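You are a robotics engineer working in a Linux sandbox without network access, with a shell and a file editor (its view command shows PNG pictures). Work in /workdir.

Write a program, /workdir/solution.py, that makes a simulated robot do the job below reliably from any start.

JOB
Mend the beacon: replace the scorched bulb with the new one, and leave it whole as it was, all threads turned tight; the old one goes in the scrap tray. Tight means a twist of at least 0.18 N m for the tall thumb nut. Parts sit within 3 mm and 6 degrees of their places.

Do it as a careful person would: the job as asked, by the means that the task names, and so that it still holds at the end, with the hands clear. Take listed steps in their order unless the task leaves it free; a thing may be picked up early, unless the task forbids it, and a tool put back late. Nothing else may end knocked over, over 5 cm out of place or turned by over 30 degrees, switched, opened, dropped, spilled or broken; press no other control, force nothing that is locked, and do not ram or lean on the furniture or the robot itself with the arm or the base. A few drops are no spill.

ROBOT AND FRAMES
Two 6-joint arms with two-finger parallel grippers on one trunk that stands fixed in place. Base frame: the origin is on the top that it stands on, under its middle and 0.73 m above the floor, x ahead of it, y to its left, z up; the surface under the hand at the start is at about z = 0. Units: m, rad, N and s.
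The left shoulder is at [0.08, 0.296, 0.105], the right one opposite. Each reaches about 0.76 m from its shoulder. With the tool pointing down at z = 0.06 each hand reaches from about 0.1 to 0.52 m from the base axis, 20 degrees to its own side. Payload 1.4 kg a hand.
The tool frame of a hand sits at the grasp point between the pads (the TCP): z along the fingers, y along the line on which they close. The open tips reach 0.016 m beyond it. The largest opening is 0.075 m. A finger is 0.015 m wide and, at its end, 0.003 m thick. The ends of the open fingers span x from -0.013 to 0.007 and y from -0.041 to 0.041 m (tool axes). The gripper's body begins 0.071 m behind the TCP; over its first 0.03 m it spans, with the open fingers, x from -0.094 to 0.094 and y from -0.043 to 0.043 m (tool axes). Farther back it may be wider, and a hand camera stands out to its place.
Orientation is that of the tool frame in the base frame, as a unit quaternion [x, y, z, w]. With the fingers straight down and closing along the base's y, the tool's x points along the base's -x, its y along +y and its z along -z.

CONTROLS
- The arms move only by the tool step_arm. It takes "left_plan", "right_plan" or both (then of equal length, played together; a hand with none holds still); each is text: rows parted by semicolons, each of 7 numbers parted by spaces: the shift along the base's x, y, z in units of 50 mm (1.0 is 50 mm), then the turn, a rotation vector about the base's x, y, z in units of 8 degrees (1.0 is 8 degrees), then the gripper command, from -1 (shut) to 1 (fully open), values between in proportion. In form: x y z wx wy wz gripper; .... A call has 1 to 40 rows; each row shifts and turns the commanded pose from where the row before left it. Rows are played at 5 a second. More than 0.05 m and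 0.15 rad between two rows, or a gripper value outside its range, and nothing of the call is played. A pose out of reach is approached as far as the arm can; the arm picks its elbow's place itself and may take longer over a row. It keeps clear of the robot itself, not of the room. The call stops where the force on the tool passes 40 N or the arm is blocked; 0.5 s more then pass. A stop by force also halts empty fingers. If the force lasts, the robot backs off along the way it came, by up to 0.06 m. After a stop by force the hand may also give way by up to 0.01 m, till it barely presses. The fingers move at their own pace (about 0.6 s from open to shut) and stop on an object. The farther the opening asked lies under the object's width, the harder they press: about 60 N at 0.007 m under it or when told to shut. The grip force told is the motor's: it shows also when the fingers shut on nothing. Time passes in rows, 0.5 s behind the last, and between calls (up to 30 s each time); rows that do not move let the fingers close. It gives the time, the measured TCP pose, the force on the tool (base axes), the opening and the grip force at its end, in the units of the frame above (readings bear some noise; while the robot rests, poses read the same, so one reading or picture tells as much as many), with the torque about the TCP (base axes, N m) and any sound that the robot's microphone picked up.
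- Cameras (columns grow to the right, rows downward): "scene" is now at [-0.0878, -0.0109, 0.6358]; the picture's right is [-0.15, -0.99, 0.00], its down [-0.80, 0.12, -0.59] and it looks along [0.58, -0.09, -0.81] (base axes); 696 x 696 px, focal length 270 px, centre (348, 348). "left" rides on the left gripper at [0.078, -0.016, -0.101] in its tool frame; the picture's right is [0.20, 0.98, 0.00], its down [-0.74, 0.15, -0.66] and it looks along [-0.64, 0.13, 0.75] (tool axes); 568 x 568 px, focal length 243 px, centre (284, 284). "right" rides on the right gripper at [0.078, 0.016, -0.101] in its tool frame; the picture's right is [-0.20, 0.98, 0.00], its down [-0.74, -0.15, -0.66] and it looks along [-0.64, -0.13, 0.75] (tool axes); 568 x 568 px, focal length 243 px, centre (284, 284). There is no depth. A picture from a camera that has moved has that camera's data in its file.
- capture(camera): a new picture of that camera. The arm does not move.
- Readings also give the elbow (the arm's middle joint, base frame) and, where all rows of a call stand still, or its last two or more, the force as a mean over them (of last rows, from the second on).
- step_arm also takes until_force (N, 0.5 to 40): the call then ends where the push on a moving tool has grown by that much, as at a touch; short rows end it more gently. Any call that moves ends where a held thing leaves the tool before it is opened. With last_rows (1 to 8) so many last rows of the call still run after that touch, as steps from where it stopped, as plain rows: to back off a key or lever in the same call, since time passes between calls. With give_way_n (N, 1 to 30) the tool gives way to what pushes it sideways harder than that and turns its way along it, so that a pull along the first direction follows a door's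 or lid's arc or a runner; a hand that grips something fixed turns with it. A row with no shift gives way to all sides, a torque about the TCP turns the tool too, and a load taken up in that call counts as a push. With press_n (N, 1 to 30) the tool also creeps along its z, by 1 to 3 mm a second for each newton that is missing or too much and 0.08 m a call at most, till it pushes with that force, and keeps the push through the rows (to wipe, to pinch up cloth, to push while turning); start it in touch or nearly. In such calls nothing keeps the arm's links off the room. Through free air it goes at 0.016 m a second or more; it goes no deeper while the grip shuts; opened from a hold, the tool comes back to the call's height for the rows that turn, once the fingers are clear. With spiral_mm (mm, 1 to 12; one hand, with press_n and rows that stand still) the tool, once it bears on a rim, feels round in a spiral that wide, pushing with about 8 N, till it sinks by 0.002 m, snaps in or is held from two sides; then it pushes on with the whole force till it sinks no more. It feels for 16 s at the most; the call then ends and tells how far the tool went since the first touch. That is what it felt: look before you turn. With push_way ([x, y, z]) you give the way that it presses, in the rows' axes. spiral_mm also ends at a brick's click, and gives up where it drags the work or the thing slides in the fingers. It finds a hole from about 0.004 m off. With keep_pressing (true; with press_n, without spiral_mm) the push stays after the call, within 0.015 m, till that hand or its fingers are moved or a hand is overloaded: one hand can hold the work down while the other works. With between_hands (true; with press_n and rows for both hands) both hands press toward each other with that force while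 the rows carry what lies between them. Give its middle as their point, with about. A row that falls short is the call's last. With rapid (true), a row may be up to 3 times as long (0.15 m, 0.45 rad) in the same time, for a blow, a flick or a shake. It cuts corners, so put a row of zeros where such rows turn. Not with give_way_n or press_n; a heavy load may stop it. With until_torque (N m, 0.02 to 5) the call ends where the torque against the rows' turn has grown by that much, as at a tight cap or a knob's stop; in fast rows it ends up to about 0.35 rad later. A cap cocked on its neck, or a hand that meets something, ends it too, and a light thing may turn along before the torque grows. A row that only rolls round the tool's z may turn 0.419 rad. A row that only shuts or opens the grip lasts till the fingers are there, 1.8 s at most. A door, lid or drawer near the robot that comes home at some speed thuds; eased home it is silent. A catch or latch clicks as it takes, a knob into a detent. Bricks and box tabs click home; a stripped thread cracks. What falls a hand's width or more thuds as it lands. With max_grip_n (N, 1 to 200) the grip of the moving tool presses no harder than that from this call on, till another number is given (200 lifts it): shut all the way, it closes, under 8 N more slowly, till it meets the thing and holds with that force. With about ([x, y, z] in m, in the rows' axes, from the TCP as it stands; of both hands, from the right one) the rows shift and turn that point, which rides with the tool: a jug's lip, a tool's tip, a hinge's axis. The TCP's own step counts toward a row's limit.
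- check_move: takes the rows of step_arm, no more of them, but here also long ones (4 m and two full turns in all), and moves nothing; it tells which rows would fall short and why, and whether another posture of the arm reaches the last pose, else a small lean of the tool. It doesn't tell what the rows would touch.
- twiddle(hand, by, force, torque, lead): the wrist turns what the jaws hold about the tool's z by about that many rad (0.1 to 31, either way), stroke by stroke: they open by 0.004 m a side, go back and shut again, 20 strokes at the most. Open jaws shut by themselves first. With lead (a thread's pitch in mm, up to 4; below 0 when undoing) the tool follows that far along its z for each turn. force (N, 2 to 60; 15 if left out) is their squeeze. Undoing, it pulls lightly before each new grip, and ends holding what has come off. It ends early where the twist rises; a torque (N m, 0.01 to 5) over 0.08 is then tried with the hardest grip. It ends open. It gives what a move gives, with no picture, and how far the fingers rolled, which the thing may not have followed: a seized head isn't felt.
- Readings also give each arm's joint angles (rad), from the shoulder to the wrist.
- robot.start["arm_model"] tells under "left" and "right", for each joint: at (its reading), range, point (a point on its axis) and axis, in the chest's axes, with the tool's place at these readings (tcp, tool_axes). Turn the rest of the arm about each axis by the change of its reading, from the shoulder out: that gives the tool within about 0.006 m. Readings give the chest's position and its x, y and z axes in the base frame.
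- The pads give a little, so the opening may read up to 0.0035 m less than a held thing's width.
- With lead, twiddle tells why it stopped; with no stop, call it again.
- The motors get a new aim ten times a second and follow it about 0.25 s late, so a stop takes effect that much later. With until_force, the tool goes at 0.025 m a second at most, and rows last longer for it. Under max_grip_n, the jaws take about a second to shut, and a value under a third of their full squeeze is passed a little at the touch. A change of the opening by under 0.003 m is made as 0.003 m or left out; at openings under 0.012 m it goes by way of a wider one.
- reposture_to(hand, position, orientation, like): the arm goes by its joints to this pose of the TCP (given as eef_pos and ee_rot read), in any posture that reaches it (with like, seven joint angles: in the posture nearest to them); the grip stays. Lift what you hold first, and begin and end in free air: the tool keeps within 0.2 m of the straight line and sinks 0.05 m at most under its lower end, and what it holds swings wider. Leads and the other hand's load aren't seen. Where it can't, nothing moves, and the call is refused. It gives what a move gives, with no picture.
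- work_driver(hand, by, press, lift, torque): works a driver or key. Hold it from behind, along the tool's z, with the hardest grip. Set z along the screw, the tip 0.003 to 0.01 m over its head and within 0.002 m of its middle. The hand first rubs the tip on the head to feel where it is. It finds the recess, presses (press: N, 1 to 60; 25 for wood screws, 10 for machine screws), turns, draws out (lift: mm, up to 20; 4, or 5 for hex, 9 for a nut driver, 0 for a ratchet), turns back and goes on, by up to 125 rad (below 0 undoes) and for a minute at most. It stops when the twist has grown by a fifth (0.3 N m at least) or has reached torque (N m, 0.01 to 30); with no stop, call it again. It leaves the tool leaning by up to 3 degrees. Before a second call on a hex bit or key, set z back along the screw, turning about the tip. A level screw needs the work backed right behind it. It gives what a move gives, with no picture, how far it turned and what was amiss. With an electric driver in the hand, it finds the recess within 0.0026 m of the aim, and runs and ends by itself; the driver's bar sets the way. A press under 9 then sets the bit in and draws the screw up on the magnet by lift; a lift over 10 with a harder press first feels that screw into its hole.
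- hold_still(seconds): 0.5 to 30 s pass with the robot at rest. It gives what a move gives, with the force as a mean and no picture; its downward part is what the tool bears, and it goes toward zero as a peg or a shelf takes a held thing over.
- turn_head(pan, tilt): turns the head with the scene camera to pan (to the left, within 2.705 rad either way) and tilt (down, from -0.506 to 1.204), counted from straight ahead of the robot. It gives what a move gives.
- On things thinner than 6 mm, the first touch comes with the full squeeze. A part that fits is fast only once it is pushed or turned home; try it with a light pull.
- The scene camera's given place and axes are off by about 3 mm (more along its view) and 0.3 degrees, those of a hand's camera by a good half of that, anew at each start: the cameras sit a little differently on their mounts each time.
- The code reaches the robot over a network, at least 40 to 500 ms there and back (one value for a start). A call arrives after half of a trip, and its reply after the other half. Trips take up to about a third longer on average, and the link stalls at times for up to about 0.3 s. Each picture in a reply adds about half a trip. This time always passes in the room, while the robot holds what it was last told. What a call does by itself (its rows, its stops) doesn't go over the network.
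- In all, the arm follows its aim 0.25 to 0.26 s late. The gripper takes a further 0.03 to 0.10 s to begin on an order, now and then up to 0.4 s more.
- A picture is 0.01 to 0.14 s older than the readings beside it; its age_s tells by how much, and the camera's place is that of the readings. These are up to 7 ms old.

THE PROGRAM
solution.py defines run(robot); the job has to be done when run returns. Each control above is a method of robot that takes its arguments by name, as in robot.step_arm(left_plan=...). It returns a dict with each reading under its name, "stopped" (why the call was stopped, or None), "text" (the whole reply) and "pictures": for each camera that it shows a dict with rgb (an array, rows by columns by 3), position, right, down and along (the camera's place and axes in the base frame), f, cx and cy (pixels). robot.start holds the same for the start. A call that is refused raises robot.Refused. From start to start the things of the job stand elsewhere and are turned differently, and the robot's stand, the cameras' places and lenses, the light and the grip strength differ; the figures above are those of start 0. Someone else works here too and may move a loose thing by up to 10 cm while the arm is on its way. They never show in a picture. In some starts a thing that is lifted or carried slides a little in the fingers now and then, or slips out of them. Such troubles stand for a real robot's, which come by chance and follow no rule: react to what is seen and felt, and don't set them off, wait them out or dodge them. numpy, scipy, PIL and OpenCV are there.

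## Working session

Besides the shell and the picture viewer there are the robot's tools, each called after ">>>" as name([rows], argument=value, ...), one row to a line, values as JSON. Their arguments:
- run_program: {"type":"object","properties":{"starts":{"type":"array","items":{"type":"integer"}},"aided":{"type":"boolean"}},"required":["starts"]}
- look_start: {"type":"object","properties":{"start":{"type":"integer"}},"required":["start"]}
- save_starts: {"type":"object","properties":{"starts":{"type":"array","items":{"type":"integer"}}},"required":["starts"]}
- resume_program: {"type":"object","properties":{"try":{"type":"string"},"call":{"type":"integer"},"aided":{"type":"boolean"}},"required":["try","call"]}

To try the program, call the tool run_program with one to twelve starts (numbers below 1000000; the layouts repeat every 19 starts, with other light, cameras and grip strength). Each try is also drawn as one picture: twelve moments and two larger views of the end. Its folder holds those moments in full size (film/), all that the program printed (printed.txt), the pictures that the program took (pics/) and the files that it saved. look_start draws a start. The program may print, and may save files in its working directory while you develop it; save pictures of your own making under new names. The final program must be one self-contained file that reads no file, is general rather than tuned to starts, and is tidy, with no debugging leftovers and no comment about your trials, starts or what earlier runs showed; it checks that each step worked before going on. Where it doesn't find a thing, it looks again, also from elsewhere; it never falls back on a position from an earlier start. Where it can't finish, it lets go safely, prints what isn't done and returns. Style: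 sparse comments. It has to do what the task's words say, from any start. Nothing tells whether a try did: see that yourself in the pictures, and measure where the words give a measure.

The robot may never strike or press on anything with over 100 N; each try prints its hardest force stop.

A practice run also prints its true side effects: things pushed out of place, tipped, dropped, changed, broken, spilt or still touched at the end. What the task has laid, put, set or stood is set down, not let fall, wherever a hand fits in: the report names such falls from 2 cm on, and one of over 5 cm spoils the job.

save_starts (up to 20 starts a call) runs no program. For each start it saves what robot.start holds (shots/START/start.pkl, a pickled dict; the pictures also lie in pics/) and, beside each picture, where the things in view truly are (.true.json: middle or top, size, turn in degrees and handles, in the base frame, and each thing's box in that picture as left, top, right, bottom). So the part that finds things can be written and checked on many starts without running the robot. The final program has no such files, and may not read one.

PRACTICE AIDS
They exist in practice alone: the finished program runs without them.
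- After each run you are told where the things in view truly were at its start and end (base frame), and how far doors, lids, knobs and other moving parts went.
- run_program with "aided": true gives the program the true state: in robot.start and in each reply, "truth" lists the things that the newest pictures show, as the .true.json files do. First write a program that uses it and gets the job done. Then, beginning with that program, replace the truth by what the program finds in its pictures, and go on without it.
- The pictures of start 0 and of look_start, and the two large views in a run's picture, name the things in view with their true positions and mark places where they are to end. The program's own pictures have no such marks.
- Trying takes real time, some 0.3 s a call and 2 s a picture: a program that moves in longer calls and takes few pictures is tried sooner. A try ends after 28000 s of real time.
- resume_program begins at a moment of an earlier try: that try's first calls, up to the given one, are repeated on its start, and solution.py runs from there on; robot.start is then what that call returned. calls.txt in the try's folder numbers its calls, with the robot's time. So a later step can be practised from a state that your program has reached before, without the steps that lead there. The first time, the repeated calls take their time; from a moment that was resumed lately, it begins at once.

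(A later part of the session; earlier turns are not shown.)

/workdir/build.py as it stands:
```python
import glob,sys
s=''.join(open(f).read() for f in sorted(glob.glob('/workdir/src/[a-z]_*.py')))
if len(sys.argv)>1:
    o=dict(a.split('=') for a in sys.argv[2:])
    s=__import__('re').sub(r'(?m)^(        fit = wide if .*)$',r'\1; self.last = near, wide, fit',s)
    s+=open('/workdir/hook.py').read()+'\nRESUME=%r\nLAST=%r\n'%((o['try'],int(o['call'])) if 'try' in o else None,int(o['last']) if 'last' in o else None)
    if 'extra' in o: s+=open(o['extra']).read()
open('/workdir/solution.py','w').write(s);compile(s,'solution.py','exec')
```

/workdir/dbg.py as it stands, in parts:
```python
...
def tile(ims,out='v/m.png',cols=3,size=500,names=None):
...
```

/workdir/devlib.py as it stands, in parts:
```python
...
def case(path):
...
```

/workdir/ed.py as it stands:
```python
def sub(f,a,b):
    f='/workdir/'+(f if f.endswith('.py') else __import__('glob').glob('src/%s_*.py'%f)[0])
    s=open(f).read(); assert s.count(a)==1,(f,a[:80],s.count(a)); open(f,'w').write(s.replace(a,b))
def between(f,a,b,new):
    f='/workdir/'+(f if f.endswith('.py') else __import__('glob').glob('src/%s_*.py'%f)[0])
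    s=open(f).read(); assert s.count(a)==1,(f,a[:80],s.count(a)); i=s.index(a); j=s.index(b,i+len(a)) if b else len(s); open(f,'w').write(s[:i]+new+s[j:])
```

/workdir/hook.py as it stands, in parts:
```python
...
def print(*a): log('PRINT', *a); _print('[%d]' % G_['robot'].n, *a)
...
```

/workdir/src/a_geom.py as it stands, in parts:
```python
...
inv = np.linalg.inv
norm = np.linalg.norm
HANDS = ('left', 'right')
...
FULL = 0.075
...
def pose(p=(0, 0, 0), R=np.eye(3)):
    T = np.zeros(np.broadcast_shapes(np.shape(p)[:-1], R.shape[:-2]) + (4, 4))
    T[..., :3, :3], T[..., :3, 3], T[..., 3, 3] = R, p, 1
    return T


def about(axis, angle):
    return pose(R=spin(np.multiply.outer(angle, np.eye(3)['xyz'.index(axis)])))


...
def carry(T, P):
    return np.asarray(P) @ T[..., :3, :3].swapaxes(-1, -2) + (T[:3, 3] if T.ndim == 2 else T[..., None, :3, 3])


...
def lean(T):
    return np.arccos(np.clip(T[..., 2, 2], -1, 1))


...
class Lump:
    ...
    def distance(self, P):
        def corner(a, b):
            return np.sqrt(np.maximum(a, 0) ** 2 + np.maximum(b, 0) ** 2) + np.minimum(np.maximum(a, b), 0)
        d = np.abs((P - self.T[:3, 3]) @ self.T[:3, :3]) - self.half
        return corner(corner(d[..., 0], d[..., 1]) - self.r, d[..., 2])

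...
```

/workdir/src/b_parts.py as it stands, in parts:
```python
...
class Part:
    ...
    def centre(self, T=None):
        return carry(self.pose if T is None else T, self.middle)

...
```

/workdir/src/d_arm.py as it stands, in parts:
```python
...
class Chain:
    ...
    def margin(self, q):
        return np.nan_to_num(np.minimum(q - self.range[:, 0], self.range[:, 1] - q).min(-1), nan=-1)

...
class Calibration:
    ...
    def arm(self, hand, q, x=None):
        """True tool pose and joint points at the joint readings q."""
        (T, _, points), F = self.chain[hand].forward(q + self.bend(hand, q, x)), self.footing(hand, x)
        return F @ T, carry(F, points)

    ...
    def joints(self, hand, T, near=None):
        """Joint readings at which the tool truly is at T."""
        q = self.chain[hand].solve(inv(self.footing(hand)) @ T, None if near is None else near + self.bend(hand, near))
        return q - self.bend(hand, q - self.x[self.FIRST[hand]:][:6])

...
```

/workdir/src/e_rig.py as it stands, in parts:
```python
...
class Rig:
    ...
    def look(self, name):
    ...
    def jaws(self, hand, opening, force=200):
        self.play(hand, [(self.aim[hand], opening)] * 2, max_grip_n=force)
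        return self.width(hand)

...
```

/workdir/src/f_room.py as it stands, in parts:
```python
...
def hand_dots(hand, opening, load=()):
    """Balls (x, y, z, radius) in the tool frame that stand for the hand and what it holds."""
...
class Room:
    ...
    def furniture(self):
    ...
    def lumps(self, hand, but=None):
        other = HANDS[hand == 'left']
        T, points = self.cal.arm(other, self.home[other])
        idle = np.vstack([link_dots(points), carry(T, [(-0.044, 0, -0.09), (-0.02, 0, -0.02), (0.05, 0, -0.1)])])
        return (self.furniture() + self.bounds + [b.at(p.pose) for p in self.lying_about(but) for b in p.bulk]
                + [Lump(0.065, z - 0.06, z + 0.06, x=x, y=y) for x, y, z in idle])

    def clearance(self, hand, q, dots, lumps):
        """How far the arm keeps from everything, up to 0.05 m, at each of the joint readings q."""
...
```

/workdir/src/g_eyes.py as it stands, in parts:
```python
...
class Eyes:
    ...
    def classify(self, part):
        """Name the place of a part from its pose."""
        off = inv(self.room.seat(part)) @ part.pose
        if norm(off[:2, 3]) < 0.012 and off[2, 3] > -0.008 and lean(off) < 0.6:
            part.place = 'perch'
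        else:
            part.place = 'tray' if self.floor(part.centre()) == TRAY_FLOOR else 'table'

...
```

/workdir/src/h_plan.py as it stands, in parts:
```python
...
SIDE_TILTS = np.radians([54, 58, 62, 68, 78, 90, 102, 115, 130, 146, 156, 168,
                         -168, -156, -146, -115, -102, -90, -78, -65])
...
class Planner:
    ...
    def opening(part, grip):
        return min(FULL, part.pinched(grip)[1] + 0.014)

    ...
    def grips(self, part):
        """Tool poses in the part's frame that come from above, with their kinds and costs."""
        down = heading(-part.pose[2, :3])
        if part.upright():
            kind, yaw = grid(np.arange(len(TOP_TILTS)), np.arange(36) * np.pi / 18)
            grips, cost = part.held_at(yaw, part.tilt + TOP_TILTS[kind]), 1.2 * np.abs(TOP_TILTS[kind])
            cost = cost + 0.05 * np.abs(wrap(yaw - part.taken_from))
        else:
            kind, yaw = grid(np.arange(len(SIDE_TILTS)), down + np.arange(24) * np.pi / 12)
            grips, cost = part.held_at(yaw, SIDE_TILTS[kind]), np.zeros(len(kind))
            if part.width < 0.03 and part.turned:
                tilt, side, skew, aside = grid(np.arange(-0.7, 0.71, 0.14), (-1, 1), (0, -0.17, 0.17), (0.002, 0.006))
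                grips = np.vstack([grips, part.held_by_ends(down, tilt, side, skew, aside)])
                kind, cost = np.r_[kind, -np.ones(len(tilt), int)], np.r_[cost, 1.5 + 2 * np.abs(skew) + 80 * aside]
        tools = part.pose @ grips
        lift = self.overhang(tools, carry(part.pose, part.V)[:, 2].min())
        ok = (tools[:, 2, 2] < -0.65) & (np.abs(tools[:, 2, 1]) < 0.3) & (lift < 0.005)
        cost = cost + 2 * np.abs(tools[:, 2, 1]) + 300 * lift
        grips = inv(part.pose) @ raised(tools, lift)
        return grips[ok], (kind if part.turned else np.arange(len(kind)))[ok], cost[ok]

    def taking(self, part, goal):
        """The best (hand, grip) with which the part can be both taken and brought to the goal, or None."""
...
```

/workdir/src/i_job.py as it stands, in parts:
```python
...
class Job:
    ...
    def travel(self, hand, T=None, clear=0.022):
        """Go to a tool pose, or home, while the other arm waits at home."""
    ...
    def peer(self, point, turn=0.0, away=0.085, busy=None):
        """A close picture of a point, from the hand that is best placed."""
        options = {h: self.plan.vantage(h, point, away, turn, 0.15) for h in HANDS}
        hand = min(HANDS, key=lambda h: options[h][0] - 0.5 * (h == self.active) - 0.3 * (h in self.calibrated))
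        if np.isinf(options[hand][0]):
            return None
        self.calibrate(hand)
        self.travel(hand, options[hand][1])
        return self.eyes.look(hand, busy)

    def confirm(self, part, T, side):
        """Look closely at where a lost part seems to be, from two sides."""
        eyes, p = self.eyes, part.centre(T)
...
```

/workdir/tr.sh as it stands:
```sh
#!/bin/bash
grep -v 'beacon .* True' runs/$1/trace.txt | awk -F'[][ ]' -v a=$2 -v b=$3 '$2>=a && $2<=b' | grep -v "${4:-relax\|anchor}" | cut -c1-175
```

View /workdir/runs/032_start97/film/11_1033s.png

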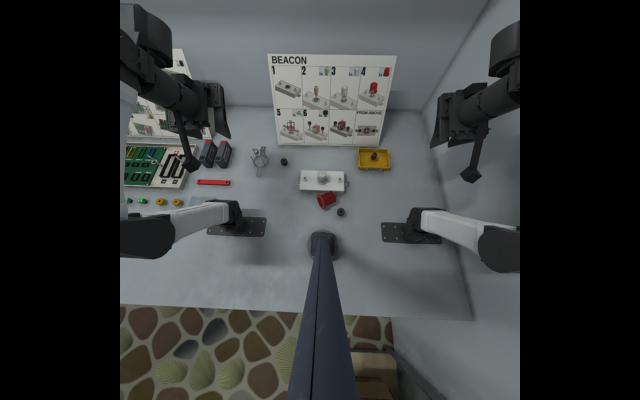

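```bash
cd /workdir; cat > t_97.py <<'E'
from devlib import *
job,i=case('runs/032_start97/state_231.pkl')
p=job.lens;room=job.room
grips,kinds,costs=job.plan.grips(p); print(len(grips))
for h in HANDS:
    T=p.pose@grips; q=job.cal.joints(h,T); m=job.rig.chain[h].margin(q)
    dots=hand_dots(h,job.plan.opening(p,grips[0])); L=room.lumps(h,p)
    free=room.clearance(h,q,dots,L)
    Tq,_=job.cal.arm(h,q);P=carry(Tq,dots[:,:3])
    D=np.array([(l.distance(P)-dots[:,3]).min(1) for l in L])
    for k in np.argsort(-np.minimum(m/10,free))[:8]: print(h,np.degrees(SIDE_TILTS[kinds[k]]),'margin %.2f free %.1f'%(m[k],free[k]*1e3),D[:,k].argmin(),len(L),np.round(T[k,:3,2],2),np.round(T[k,:3,1],2))
print(len(room.furniture()))
E
OMP_NUM_THREADS=1 python t_97.py; cat src/d_arm.py | sed -n 1,70p; cat src/e_rig.py
```

```text
41
left 115.0 margin 0.81 free -0.6 0 44 [ 0.36 -0.15 -0.92] [0.85 0.46 0.26]
left 102.0 margin 0.51 free -1.8 0 44 [ 0.27  0.05 -0.96] [0.85 0.46 0.26]
left 130.0 margin 0.82 free -1.9 0 44 [ 0.45 -0.37 -0.81] [0.85 0.46 0.26]
left 115.0 margin 0.95 free -2.4 0 44 [-0.04 -0.39 -0.92] [ 0.82  0.52 -0.26]
left 146.0 margin 0.47 free -2.9 0 44 [ 0.38 -0.65 -0.65] [ 0.86  0.51 -0.  ]
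left 78.0 margin 0.05 free -3.2 0 44 [-0.16  0.28 -0.95] [ 0.86  0.51 -0.  ]
left 90.0 margin 0.33 free -3.2 0 44 [-0.06  0.1  -0.99] [ 0.86  0.51 -0.  ]
left 90.0 margin 0.25 free -3.3 0 44 [ 0.16  0.23 -0.96] [0.85 0.46 0.26]
right -115.0 margin 0.50 free -0.6 0 44 [ 0.36 -0.15 -0.92] [-0.85 -0.46 -0.26]
right -65.0 margin 0.82 free -0.8 0 44 [-0.27  0.45 -0.85] [-0.86 -0.51 -0.  ]
right -78.0 margin 0.79 free -1.1 0 44 [-0.16  0.28 -0.95] [-0.86 -0.51 -0.  ]
right -65.0 margin 0.59 free -1.7 0 44 [-0.06  0.57 -0.82] [-0.85 -0.46 -0.26]
right -102.0 margin 0.71 free -2.0 0 44 [ 0.27  0.05 -0.96] [-0.85 -0.46 -0.26]
right -90.0 margin 0.65 free -2.1 0 44 [-0.06  0.1  -0.99] [-0.86 -0.51 -0.  ]
right 58.00000000000001 margin 0.11 free -2.6 0 44 [-0.13  0.65 -0.75] [0.85 0.46 0.26]
right 62.0 margin 0.08 free -2.6 0 44 [-0.09  0.61 -0.79] [0.85 0.46 0.26]
19
# ---------------------------------------------------------------- the arms

class Chain:
    """Kinematics of one arm from the robot's own model."""

    def __init__(self, start, hand):
        m, used = start['arm_model'][hand], [0, 1, 3, 4, 5, 6]
        chest = pose(start['chest position'], square(np.array(start['chest axes']).T))
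        self.at, self.range = np.array(m['at'])[used], np.array(m['range'])[used]
        self.points = carry(chest, np.array(m['point'])[used])
        self.axes = np.array([unit(a) for a in np.array(m['axis'])[used]]) @ chest[:3, :3].T
        self.tool = chest @ pose(m['tcp'], square(np.array(m['tool_axes']).T))
        self.foot = self.points[0, :2]
        self.ahead = heading(self.tool[:2, 3] - self.foot)
        self.cross = [np.cross(np.eye(3), axis) for axis in self.axes]

    def forward(self, q):
        """Tool pose, Jacobian and a point on each joint's axis; q may hold many postures."""
        R, t = np.eye(3), np.zeros(3)
        axes, points = np.zeros(q.shape + (3,)), np.zeros(q.shape + (3,))
        for i, K in enumerate(self.cross):
            axes[..., i, :], points[..., i, :] = R @ self.axes[i], R @ self.points[i] + t
            a = (q[..., i] - self.at[i])[..., None, None]
            R = R @ (np.eye(3) + np.sin(a) * K + (1 - np.cos(a)) * (K @ K))
            t = points[..., i, :] - R @ self.points[i]
        T = pose(t, R) @ self.tool
        J = np.concatenate([np.cross(axes, T[..., None, :3, 3] - points), axes], -1)
        return T, J.swapaxes(-1, -2), points

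    def solve(self, T, near=None):
        """Joint angles for tool poses T; NaN where there are none."""
        shape, T = T.shape[:-2] + (6,), T.reshape(-1, 4, 4)
        q = np.zeros((len(T), 6)) + ((0, 0.2, 1.7, 1.0, 1.57, 0) if near is None else near)
        if near is None:
            out = heading(T[:, :2, 3] - 0.15 * T[:, :2, 2] - self.foot)
            q[:, 0] = self.at[0] + wrap(out - self.ahead) * self.axes[0, 2]
            q[:, 5] = wrap(heading(np.cross(T[:, :3, 1], UP)) - out) * np.sign(self.axes[5, 2])
        k = np.arange(len(T))
        for _ in range(20):
            now, J, _ = self.forward(q[k])
            e = gap(now, T[k])
            off = np.abs(e).max(1) > 2e-5
            k, J, e = k[off], J[off], e[off]
            if not len(k):
                break
            d = np.linalg.solve(J.swapaxes(1, 2) @ J + 1e-5 * np.eye(6), J.swapaxes(1, 2) @ e[..., None])[..., 0]
            q[k] += d / np.maximum(1, 2 * np.abs(d).max(1, keepdims=True))
        q[k] = np.nan
        return q.reshape(shape)

    def margin(self, q):
        return np.nan_to_num(np.minimum(q - self.range[:, 0], self.range[:, 1] - q).min(-1), nan=-1)

    def load(self, q):
        """Rough gravity torques on the joints."""
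        T, J, points = self.forward(q)
        p = np.moveaxis(points, -2, 0)
        masses = [((p[1] + p[2]) / 2, 12, 2), ((p[2] + p[3]) / 2, 9, 3), (p[4], 4, 4),
                  ((p[5] + T[..., :3, 3]) / 2, 8, 6)]
        moments = sum(np.cross(at[..., None, :] - points, -weight * UP) * (np.arange(6) < joints)[:, None]
                      for at, weight, joints in masses)
        return (moments * J[..., 3:, :].swapaxes(-1, -2)).sum(-1)


MOUNT = {'left': pose((0.0775, -0.0159, -0.1007), spin(np.radians([-34.33, -27.95, 74.72]))),
         'right': pose((0.0774, 0.0162, -0.10145), spin(np.radians([-29.47, -36.25, 96.83])))}
PLAY = np.radians([0.1, 0.1, 0.1, 0.15, 0.15, 0.2])


class Calibration:
ROW_UNITS = np.r_[[0.05] * 3, [np.radians(8)] * 3]
STIFFNESS = np.array([80.0, 80.0, 80.0, 10.0, 10.0, 10.0])
SHAKE = np.radians([0.5, 0.7, 0.8, -0.7, 0.5, 0.6])
FADE = np.repeat(np.linspace(1, 0, 7) * (-1) ** np.arange(7), 2)


class Rig:
    """The robot, moved and read in true poses. A row is (commanded joints, opening)."""

    def __init__(self, robot):
        self.robot, self.now, self.heard = robot, dict(robot.start), ''
        self.cal = Calibration(robot.start)
        self.chain = self.cal.chain
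        self.aim = {h: self.q(h) for h in HANDS}
        self.opening = {h: FULL for h in HANDS}
        self.lead = {h: np.zeros(6) for h in HANDS}
        self.nudge = {h: np.zeros(6) for h in HANDS}

    def call(self, name, **args):
        reply = getattr(self.robot, name)(**args)
        self.now.update(reply)
        self.heard += ' '.join(line for line in reply['text'].split('\n') if line.startswith('heard'))
        return reply

    def reading(self, hand):
        return pose(self.now[hand + '_eef_pos'], Rotation.from_quat(self.now[hand + '_ee_rot']).as_matrix())

    def q(self, hand):
        told = np.array(self.now[hand + '_joint angles'])[[0, 1, 3, 4, 5, 6]]
        q = self.chain[hand].solve(self.reading(hand), told)
        return q if np.abs(q - told).max() < 0.03 else told

    def tool(self, hand, q=None):
        return shifted(self.cal.tool(hand, self.q(hand) if q is None else q), self.nudge[hand])

    def joints(self, hand, T):
        q = self.cal.joints(hand, shifted(T, -self.nudge[hand]), self.aim[hand])
        if self.chain[hand].margin(q).min() < 0:
            raise Setback('the %s hand cannot reach that far' % hand)
        return q

    def width(self, hand):
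        return self.now[hand + '_gripper_width']

    def twist(self, hand):
        return self.now[hand + '_ft_torque'][2]

    def look(self, name):
        view = View(self.call('capture', camera=name)['pictures'][name], name)
        if name == 'scene':
            view.T = self.cal.camera(view)
        else:
            view.q, view.T = self.q(name), self.tool(name) @ self.cal.mount(name)
            view.shut_out(moved(fingers(self.width(name)), inv(self.cal.mount(name))))
        return view

    def script(self, hand, rows):
        T = self.chain[hand].forward(np.array([self.aim[hand]] + [q for q, _ in rows]))[0]
        numbers = np.c_[gap(T[:-1], T[1:]) / ROW_UNITS, np.clip([2 * w / FULL - 1 for _, w in rows], -1, 1)]
        return {hand + '_plan': ';'.join(' '.join('%.4f' % v for v in row) for row in numbers)}

    def play(self, hand, rows, may_stop=False, **options):
        for i in range(0, len(rows), 40):
            batch = rows[i:i + 40]
            reply = self.call('step_arm', **self.script(hand, batch), **options)
            self.aim[hand], self.opening[hand] = batch[-1]
            if reply['stopped']:
                self.aim[hand] = self.q(hand)
                if may_stop:
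                    return True
                raise Setback('the %s hand was stopped: %s' % (hand, reply['stopped']))
        return False

    def allowed(self, hand, qs):
        """Whether the robot would go through these postures without shying from itself."""
        reply = self.call('check_move', **self.script(hand, [(q, self.opening[hand]) for q in qs]))
        return 'fall short' not in reply['text']

    def anchor(self, hand):
        """Make the robot's command the pose that it reads now, so that the rows start from a known place."""
        T, q = self.reading(hand), self.q(hand)
        try:
            self.call('reposture_to', hand=hand, position=T[:3, 3].tolist(),
                      orientation=Rotation.from_matrix(T[:3, :3]).as_quat().tolist(),
                      like=list(self.now[hand + '_joint angles']))
        except self.robot.Refused:
            return
        self.aim[hand], self.lead[hand] = q, np.zeros(6)

    def rows(self, hand, qs, pace=0.03, swing=0.135, start=None, opening=None):
        """Cut a way through joint readings into rows."""
        chain, way = self.chain[hand], []
        q0 = self.aim[hand] if start is None else start
        for q1 in np.array(qs) + self.lead[hand]:
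            T = chain.forward(np.linspace(q0, q1, 9))[0]
            d = 8 * gap(T[:-1], T[1:])
            n = 1 + int(max(norm(d[:, :3], axis=1).max() / pace, norm(d[:, 3:], axis=1).max() / swing))
            way += list(np.linspace(q0, q1, n + 1)[1:])
            q0 = q1
        return [(q, self.opening[hand] if opening is None else opening) for q in way]

    def line(self, hand, T):
        start = self.tool(hand, self.aim[hand] - self.lead[hand])
        d = gap(start, T)
        n = 1 + int(max(norm(d[:3]) / 0.02, norm(d[3:]) / 0.13))
        return self.joints(hand, shifted(start, np.outer(np.arange(1, n + 1) / n, d)))

    def glide(self, hand, T, pace=0.02):
        rows = self.rows(hand, self.line(hand, T), pace)
        self.play(hand, rows + rows[-1:])

    def pushing(self, hand, q, force):
        """The command that makes the soft joints push down at q with that force."""
        return q - self.chain[hand].forward(q)[1][2] * force / STIFFNESS

    def creep(self, hand, T, force=0.0, pace=0.003):
        """Go slowly to T, shaking the joints out of their friction; returns how far above T the tool stays."""
        qs = self.line(hand, T)
        rows = self.rows(hand, list(qs[:-1]) + [self.pushing(hand, qs[-1], force)], pace)
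        rows += rows[-1:] * 5
        size = np.minimum(1, np.arange(len(rows))[::-1] / 2)
        self.play(hand, [(q + (-1) ** i * size[i] * SHAKE, w) for i, (q, w) in enumerate(rows)])
        return self.tool(hand)[2, 3] - T[2, 3]

    def settle(self, hand, T, within=0.0005, tries=3):
        """Come to rest exactly at T by a fading shake, leading the joints by what they still lack."""
        for gain in (1, 0.6, 0.6, 0.6)[:tries]:
            qs = self.line(hand, T)
            rows = self.rows(hand, qs, 0.01)
            self.play(hand, rows + [(rows[-1][0] + a * SHAKE, rows[-1][1]) for a in FADE])
            miss = gap(self.tool(hand), T)
            if norm(miss[:2]) < within and abs(miss[2]) < 2.4 * within and norm(miss[3:]) < 20 * within:
                break
            self.lead[hand] = np.clip(self.lead[hand] + gain * (qs[-1] - self.q(hand)), -0.035, 0.035)

    def jaws(self, hand, opening, force=200):
        self.play(hand, [(self.aim[hand], opening)] * 2, max_grip_n=force)
        return self.width(hand)

    def relax(self, hand):
        self.play(hand, self.rows(hand, [self.q(hand)], 0.005))
```

```bash
cd /workdir; ./tr.sh 032_start107 196 250 'relax\|anchor\|jaws' | cut -c1-150; ls runs/032_start107/cases | grep -v beacon | tr '\n' ' '; ls runs/032_start107/film
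```

```text
[196 637] PRINT INJECT drop guard (0.282,0.082,0.199 h-74 t20)
[198 640] PRINT bring the guard to the table: injected
[201 643] travel left home
[203 646]    sightings scene []
[203 646] travel left (0.268,0.096,0.168 h-44 t9)
[205 657]    sightings left []
[205 657] travel left (0.304,0.044,0.162 h-46 t17)
[207 689]    sightings left [[0.403, 0.048, 0.026]]
[207 689] travel left (0.390,0.048,0.110 h-2 t9)
[209 722]    beacon left False (0 0.00 0) [ 0.  0. -0. -0.  0.  0.]
[209 722] confirm guard False lost err [-112.4   25.5  126.9] tilt 7/134
[209 722] travel left (0.230,0.023,0.147 h-58 t9)
[211 734] travel left (0.200,0.198,0.162 h-36 t17)
[213 747]    sightings left []
[213 747] travel left (0.132,0.033,0.168 h-75 t9)
[215 778]    sightings left []
[215 778] travel left (0.220,-0.105,0.162 h-68 t17)
[217 807]    sightings left [[0.423, -0.25, 0.035], [0.397, -0.067, 0.026]]
[217 807] travel right (0.411,-0.255,0.119 h25 t9)
[217 807] travel left home
[220 845]    beacon right False (0 0.00 0) [ 0.  0. -0.  0.  0. -0.]
[220 845] confirm guard False lost err [-112.4   25.5  126.9] tilt 7/134
[220 845] travel right (0.392,-0.079,0.110 h69 t9)
[222 854] confirm guard False lost err [-112.4   25.5  126.9] tilt 7/134
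[222 854] travel right (0.057,0.062,0.162 h110 t17)
[224 864]    sightings right []
[224 864] travel right (0.335,-0.199,0.123 h20 t9)
[226 899] travel right (0.048,-0.114,0.168 h113 t9)
[228 912]    sightings right []
[228 912] travel right home
[230 938]    sightings scene []
[230 938] travel left (0.237,0.072,0.162 h7 t17)
[232 950]    sightings left [[0.4, 0.045, 0.026], [0.405, 0.047, 0.026]]
[232 950] travel left (0.376,0.039,0.107 h15 t17)
[234 982]    beacon left False (0 0.00 0) [ 0.  0.  0.  0.  0. -0.]
[234 982] confirm guard False lost err [-112.4   25.5  126.9] tilt 7/134
[234 982] travel left (0.258,0.000,0.149 h5 t29)
[236 995]    sightings left [[0.296, 0.039, 0.035]]
[236 995] travel left (0.284,0.038,0.119 h4 t9)
[238 1027] confirm guard False lost err [-112.4   25.5  126.9] tilt 7/134
[238 1027] travel left (0.221,0.010,0.147 h-7 t9)
[240 1032] travel left (0.215,0.162,0.168 h15 t9)
[242 1044]    sightings left [[0.401, 0.051, 0.026]]
[242 1044] travel left (0.115,0.019,0.168 h-23 t9)
[244 1076]    sightings left []
[244 1076] travel left (0.160,-0.128,0.149 h-17 t29)
[246 1101]    sightings left [[0.42, -0.259, 0.035]]
[246 1101] travel right (0.406,-0.280,0.117 h58 t17)
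[246 1101] travel left home
[249 1139]    beacon right False (29 0.67 20) [-1.5 -2.   1.9 -0.3  0.2 -0. ]
[249 1139] confirm guard False lost err [-112.4   25.5  126.9] tilt 7/134
[249 1139] travel right (0.106,0.062,0.149 h144 t29)
0006_confirm.pkl 0006_sightings.pkl 0022_refind.pkl 0029_in_hand.pkl 0038_in_hand.pkl 0045_refind.pkl 0048_refind.pkl 0055_in_hand.pkl 0062_refind.pkl 0075_refind.pkl 0089_confirm.pkl 0089_sightings.pkl 0097_refind.pkl 0104_in_hand.pkl 0111_refind.pkl 0115_refind.pkl 0122_in_hand.pkl 0129_refind.pkl 0150_in_hand.pkl 0157_refind.pkl 0179_in_hand.pkl 0186_refind.pkl 0203_sightings.pkl 0205_sightings.pkl 0207_confirm.pkl 0207_sightings.pkl 0213_sightings.pkl 0215_sightings.pkl 0217_confirm.pkl 0217_sightings.pkl 0220_confirm.pkl 0224_sightings.pkl 0228_sightings.pkl 0230_sightings.pkl 0232_confirm.pkl 0232_sightings.pkl 0236_confirm.pkl 0236_sightings.pkl 0242_sightings.pkl 0244_sightings.pkl 0246_confirm.pkl 0246_sightings.pkl 0251_sightings.pkl 0255_sightings.pkl 0257_sightings.pkl 0259_confirm.pkl 0259_sightings.pkl 0263_sightings.pkl 0267_confirm.pkl 0267_sightings.pkl 0269_confirm.pkl 0273_sightings.pkl 0275_confirm.pkl 0275_sightings.pkl 0281_confirm.pkl 0281_sightings.pkl 0288_confirm.pkl 0288_sightings.pkl 0291_confirm.pkl 0298_sightings.pkl 0300_sightings.pkl 0302_confirm.pkl 0302_sightings.pkl 0308_confirm.pkl 0308_sightings.pkl 0310_confirm.pkl 0314_confirm.pkl 0314_sightings.pkl 0318_sightings.pkl 0320_sightings.pkl 0325_sightings.pkl 00_0s.png
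01_52s.png
02_93s.png
03_178s.png
04_241s.png
05_394s.png
06_558s.png
07_842s.png
08_995s.png
09_1231s.png
10_1505s.png
11_1845s.png
```

```bash
cd /workdir; cat > t_107.py <<'E'
from devlib import *
ims=[];nm=[]
for n in ('0207_sightings','0209_beacon','0232_sightings','0234_beacon'):
    job,a=case('runs/032_start107/cases/%s.pkl'%n)
    v=[x for x in a if isinstance(x,View)][0]; ims.append(v.rgb[::-1,::-1]);nm.append(n)
tile(ims,cols=2,size=560,names=nm)
E
OMP_NUM_THREADS=1 python t_107.py
```

```text
(no output)
```

View /workdir/v/m.png

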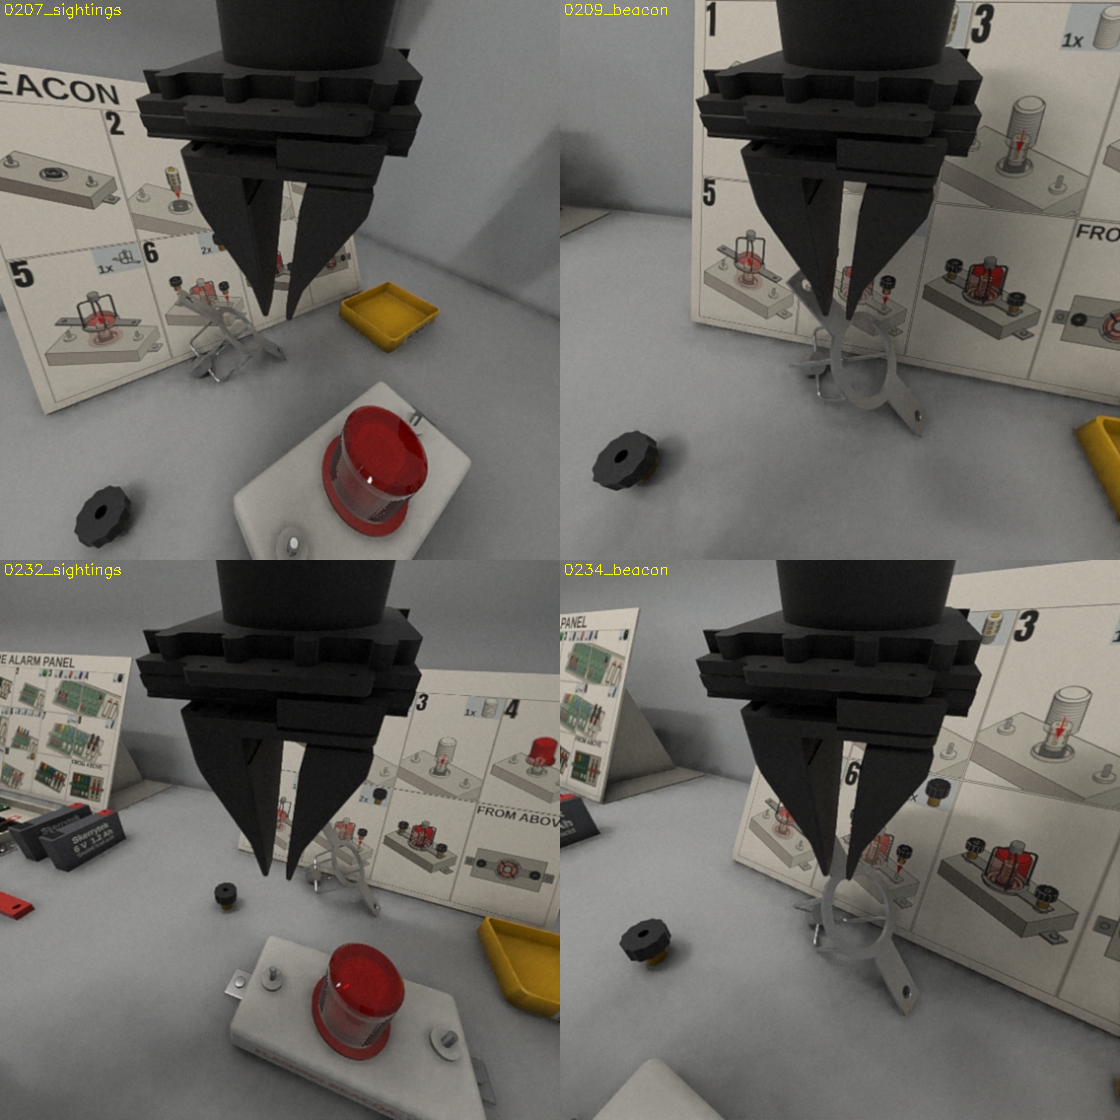

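```bash
cd /workdir; cp -r src src_032; cat > e4.py <<'E'
from ed import *
sub('g','''        """Name the place of a part from its pose."""
        off = inv(self.room.seat(part)) @ part.pose
''','''        """Name the place of a part from its pose; on its seat it can only be the right way up."""
        seat = self.room.seat(part)
        if norm(part.centre() - part.centre(seat)) < 0.012 and lean(part.pose) > 2.5:
            part.pose = part.pose @ pose(part.middle) @ about('x', np.pi) @ pose(-part.middle)
        off = inv(seat) @ part.pose
''')
sub('h','''                kind, cost = np.r_[kind, -np.ones(len(tilt), int)], np.r_[cost, 1.5 + 2 * np.abs(skew) + 80 * aside]
''','''                kind, cost = np.r_[kind, -np.ones(len(tilt), int)], np.r_[cost, 1.5 + 2 * np.abs(skew) + 80 * aside]
            # Off-centre grips reach a part that lies close to something.
            grips = np.vstack([grips @ pose((0, y, 0)) for y in (0, 0.005, -0.005)])
            kind, cost = np.tile(kind, 3), np.r_[cost, cost + 9, cost + 9]
''')
sub('i','''        self.travel(hand, options[hand][1])
        return self.eyes.look(hand, busy)
''','''        self.travel(hand, options[hand][1])
        if self.rig.opening[hand] < FULL:
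            self.rig.jaws(hand, FULL)
        return self.eyes.look(hand, busy)
''')
E
python e4.py; cat > t_97.py <<'E'
from devlib import *
job,i=case('runs/032_start97/state_231.pkl')
p=job.lens
for g in ('stand','lie','rest','between'):
    t=time.time();r=job.plan.taking(p,g);print(g,r and (r[0],np.round(r[1],3)),time.time()-t)
E
OMP_NUM_THREADS=1 python t_97.py; cat t_tumble.py; cat t_plan2.py
```

```text
stand None 0.07943606376647949
lie ('right', array([[-0.  ,  0.74, -0.67,  0.01],
       [ 0.  ,  0.67,  0.74, -0.  ],
       [ 1.  , -0.  , -0.  ,  0.04],
       [ 0.  ,  0.  ,  0.  ,  1.  ]])) 0.6492528915405273
rest ('right', array([[-0.  ,  0.74, -0.67,  0.01],
       [ 0.  ,  0.67,  0.74, -0.  ],
       [ 1.  , -0.  , -0.  ,  0.04],
       [ 0.  ,  0.  ,  0.  ,  1.  ]])) 0.9489686489105225
between None 0.07235908508300781
from t_plan import *
import collections
rng=np.random.default_rng(int(sys.argv[1]));res=collections.defaultdict(list)
for n in map(int,sys.argv[2:]):
    rig,room,pl=world(n);out=[];P=room.parts
    if do(room,pl,P[-1],['stand','lie'],out)=='lie':do(room,pl,P[-1],['stand'],out)
    for p in P[:2]:
        p.pose=raised(p.pose,.006);do(room,pl,p,['stand'],out)
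    for p in P[2:5]:do(room,pl,p,['stand'],out)
    for p in P[1:5]+P[6:]:
      keep=p.pose
      for a in p.leans[1:]:
        while True:
            t=rng.uniform();xy=keep[:2,3]*t+(1-t)*room.cal.beacon()[:2,3]+rng.normal(size=2)*0.03
            p.pose=p.laid(about('z',rng.uniform(0,6.28))@about('y',a)@about('z',np.pi/2),xy)
            D=np.vstack([b.at(p.pose).dots() for b in p.bulk])
            if min(b.distance(D).min() for b in room.lumps('left',p))>0.002: break
        out=[];seq=[]
        while len(seq)<4 and not p.upright():
            g=do(room,pl,p,job_goals(p) if 'job_goals' in globals() else ['stand','lie'],out);seq.append(g)
            if g is None:
                gr,k,c=pl.grips(p);seq.append('take%d'%sum(np.isfinite(pl.reach_cost(h,p,p.pose@gr,pl.opening(p,gr[0]),RISE)).sum() for h in HANDS));break
        res[p.name,round(np.degrees(a))].append('%d:%s'%(n,'>'.join(map(str,seq))))
      p.pose=keep
for k,v in res.items():print(k,*v)
from t_plan import *
for n in map(int,sys.argv[1:]):
    rig,room,pl=world(n);out=[];P=room.parts
    if do(room,pl,P[-1],['stand','lie'],out)=='lie':do(room,pl,P[-1],['stand'],out)
    for p in P[:2]:
        p.pose=raised(p.pose,.006);do(room,pl,p,['stand'],out)
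    for p in P[2:5]:do(room,pl,p,['stand'],out)
    if do(room,pl,P[5],['tray','between'],out)=='between':do(room,pl,P[5],['tray'],out)
    for p in [P[6],P[4],P[3],P[2]]:
        if do(room,pl,p,['seat','between'],out)=='between':do(room,pl,p,['seat'],out)
    print(n,*[o for o in out if 'FAIL' in o or 'guard' in o],'yaw %.0f'%np.degrees(heading((inv(room.seat(P[2]))@P[2].pose)[:,0])),sep=' | ',flush=True)
```

```bash
cd /workdir; python build.py dev try=032_start97 call=231 last=11; echo ok
```

```text
ok
```

>>> resume_program(try="032_start97", call=231, aided=true)

```text
start 97: the program ran to its end; ended at 873 s after 80 calls; force stops 0; side effects: none; picture: runs/033_start97/film.png
truly, at the start (base frame, m): red lens middle [0.24, 0.01, 0.055], turned -90.0 degrees; wire guard middle [0.24, 0.01, 0.067], turned -90.0 degrees; new bulb middle [0.161, -0.125, 0.01], turned -11.0 degrees; tall thumb nut middle [0.24, 0.074, 0.049], turned -90.0 degrees; tall thumb nut middle [0.24, -0.054, 0.049], turned -90.0 degrees; scrap tray inside top [0.35, -0.19, 0.004], turned -90.0 degrees; standby battery middle [0.34, 0.405, 0.029], turned -90.0 degrees; scrap tray middle [0.35, -0.19, 0.013], turned -90.0 degrees; standby battery middle [0.34, 0.465, 0.029], turned -90.0 degrees; red clamp bar middle [0.225, 0.425, 0.005], turned -90.0 degrees; clear fuse cover middle [0.135, 0.43, 0.015], turned -90.0 degrees; leaflet middle [0.516, -0.007, 0.133], turned -89.0 degrees; brass thumb nut middle [0.135, 0.53, 0.009], turned 90.0 degrees; brass thumb nut middle [0.135, 0.59, 0.009], turned 90.0 degrees; leaflet middle [0.529, 0.7, 0.133], turned -90.0 degrees
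truly, at the end (base frame, m): clear diffuser middle [0.239, 0.011, 0.052], turned -90.0 degrees; red lens middle [0.239, 0.009, 0.055], turned 28.0 degrees; wire guard middle [0.332, 0.262, 0.036], turned 2.0 degrees; new bulb middle [0.24, 0.01, 0.048], turned -39.0 degrees; tall thumb nut middle [0.119, -0.059, 0.014], turned -117.0 degrees; tall thumb nut middle [0.319, 0.163, 0.014], turned -48.0 degrees; scorched bulb middle [0.354, -0.189, 0.024], turned -30.0 degrees; scrap tray inside top [0.35, -0.19, 0.004], turned -90.0 degrees; scrap tray middle [0.35, -0.19, 0.013], turned -90.0 degrees; standby battery middle [0.34, 0.405, 0.029], turned -90.0 degrees; leaflet middle [0.516, -0.007, 0.133], turned -89.0 degrees; red clamp bar middle [0.225, 0.425, 0.005], turned -90.0 degrees; clear fuse cover middle [0.135, 0.43, 0.015], turned -90.0 degrees; standby battery middle [0.34, 0.465, 0.029], turned -90.0 degrees; brass thumb nut middle [0.135, 0.53, 0.009], turned 90.0 degrees; brass thumb nut middle [0.135, 0.59, 0.009], turned 90.0 degrees
[231 0] == 10 fit the lens
[311 873] done
```

```bash
cd /workdir; python build.py; awk 'length>120' solution.py | wc -l; wc -l solution.py; grep -n "open(\|pickle\|import" solution.py; cp solution.py final_034.py
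```

```text
0
2044 solution.py
2:import contextlib
3:import copy
5:import cv2
6:import numpy as np
7:from scipy.ndimage import map_coordinates
8:from scipy.spatial import ConvexHull
9:from scipy.spatial.transform import Rotation
```

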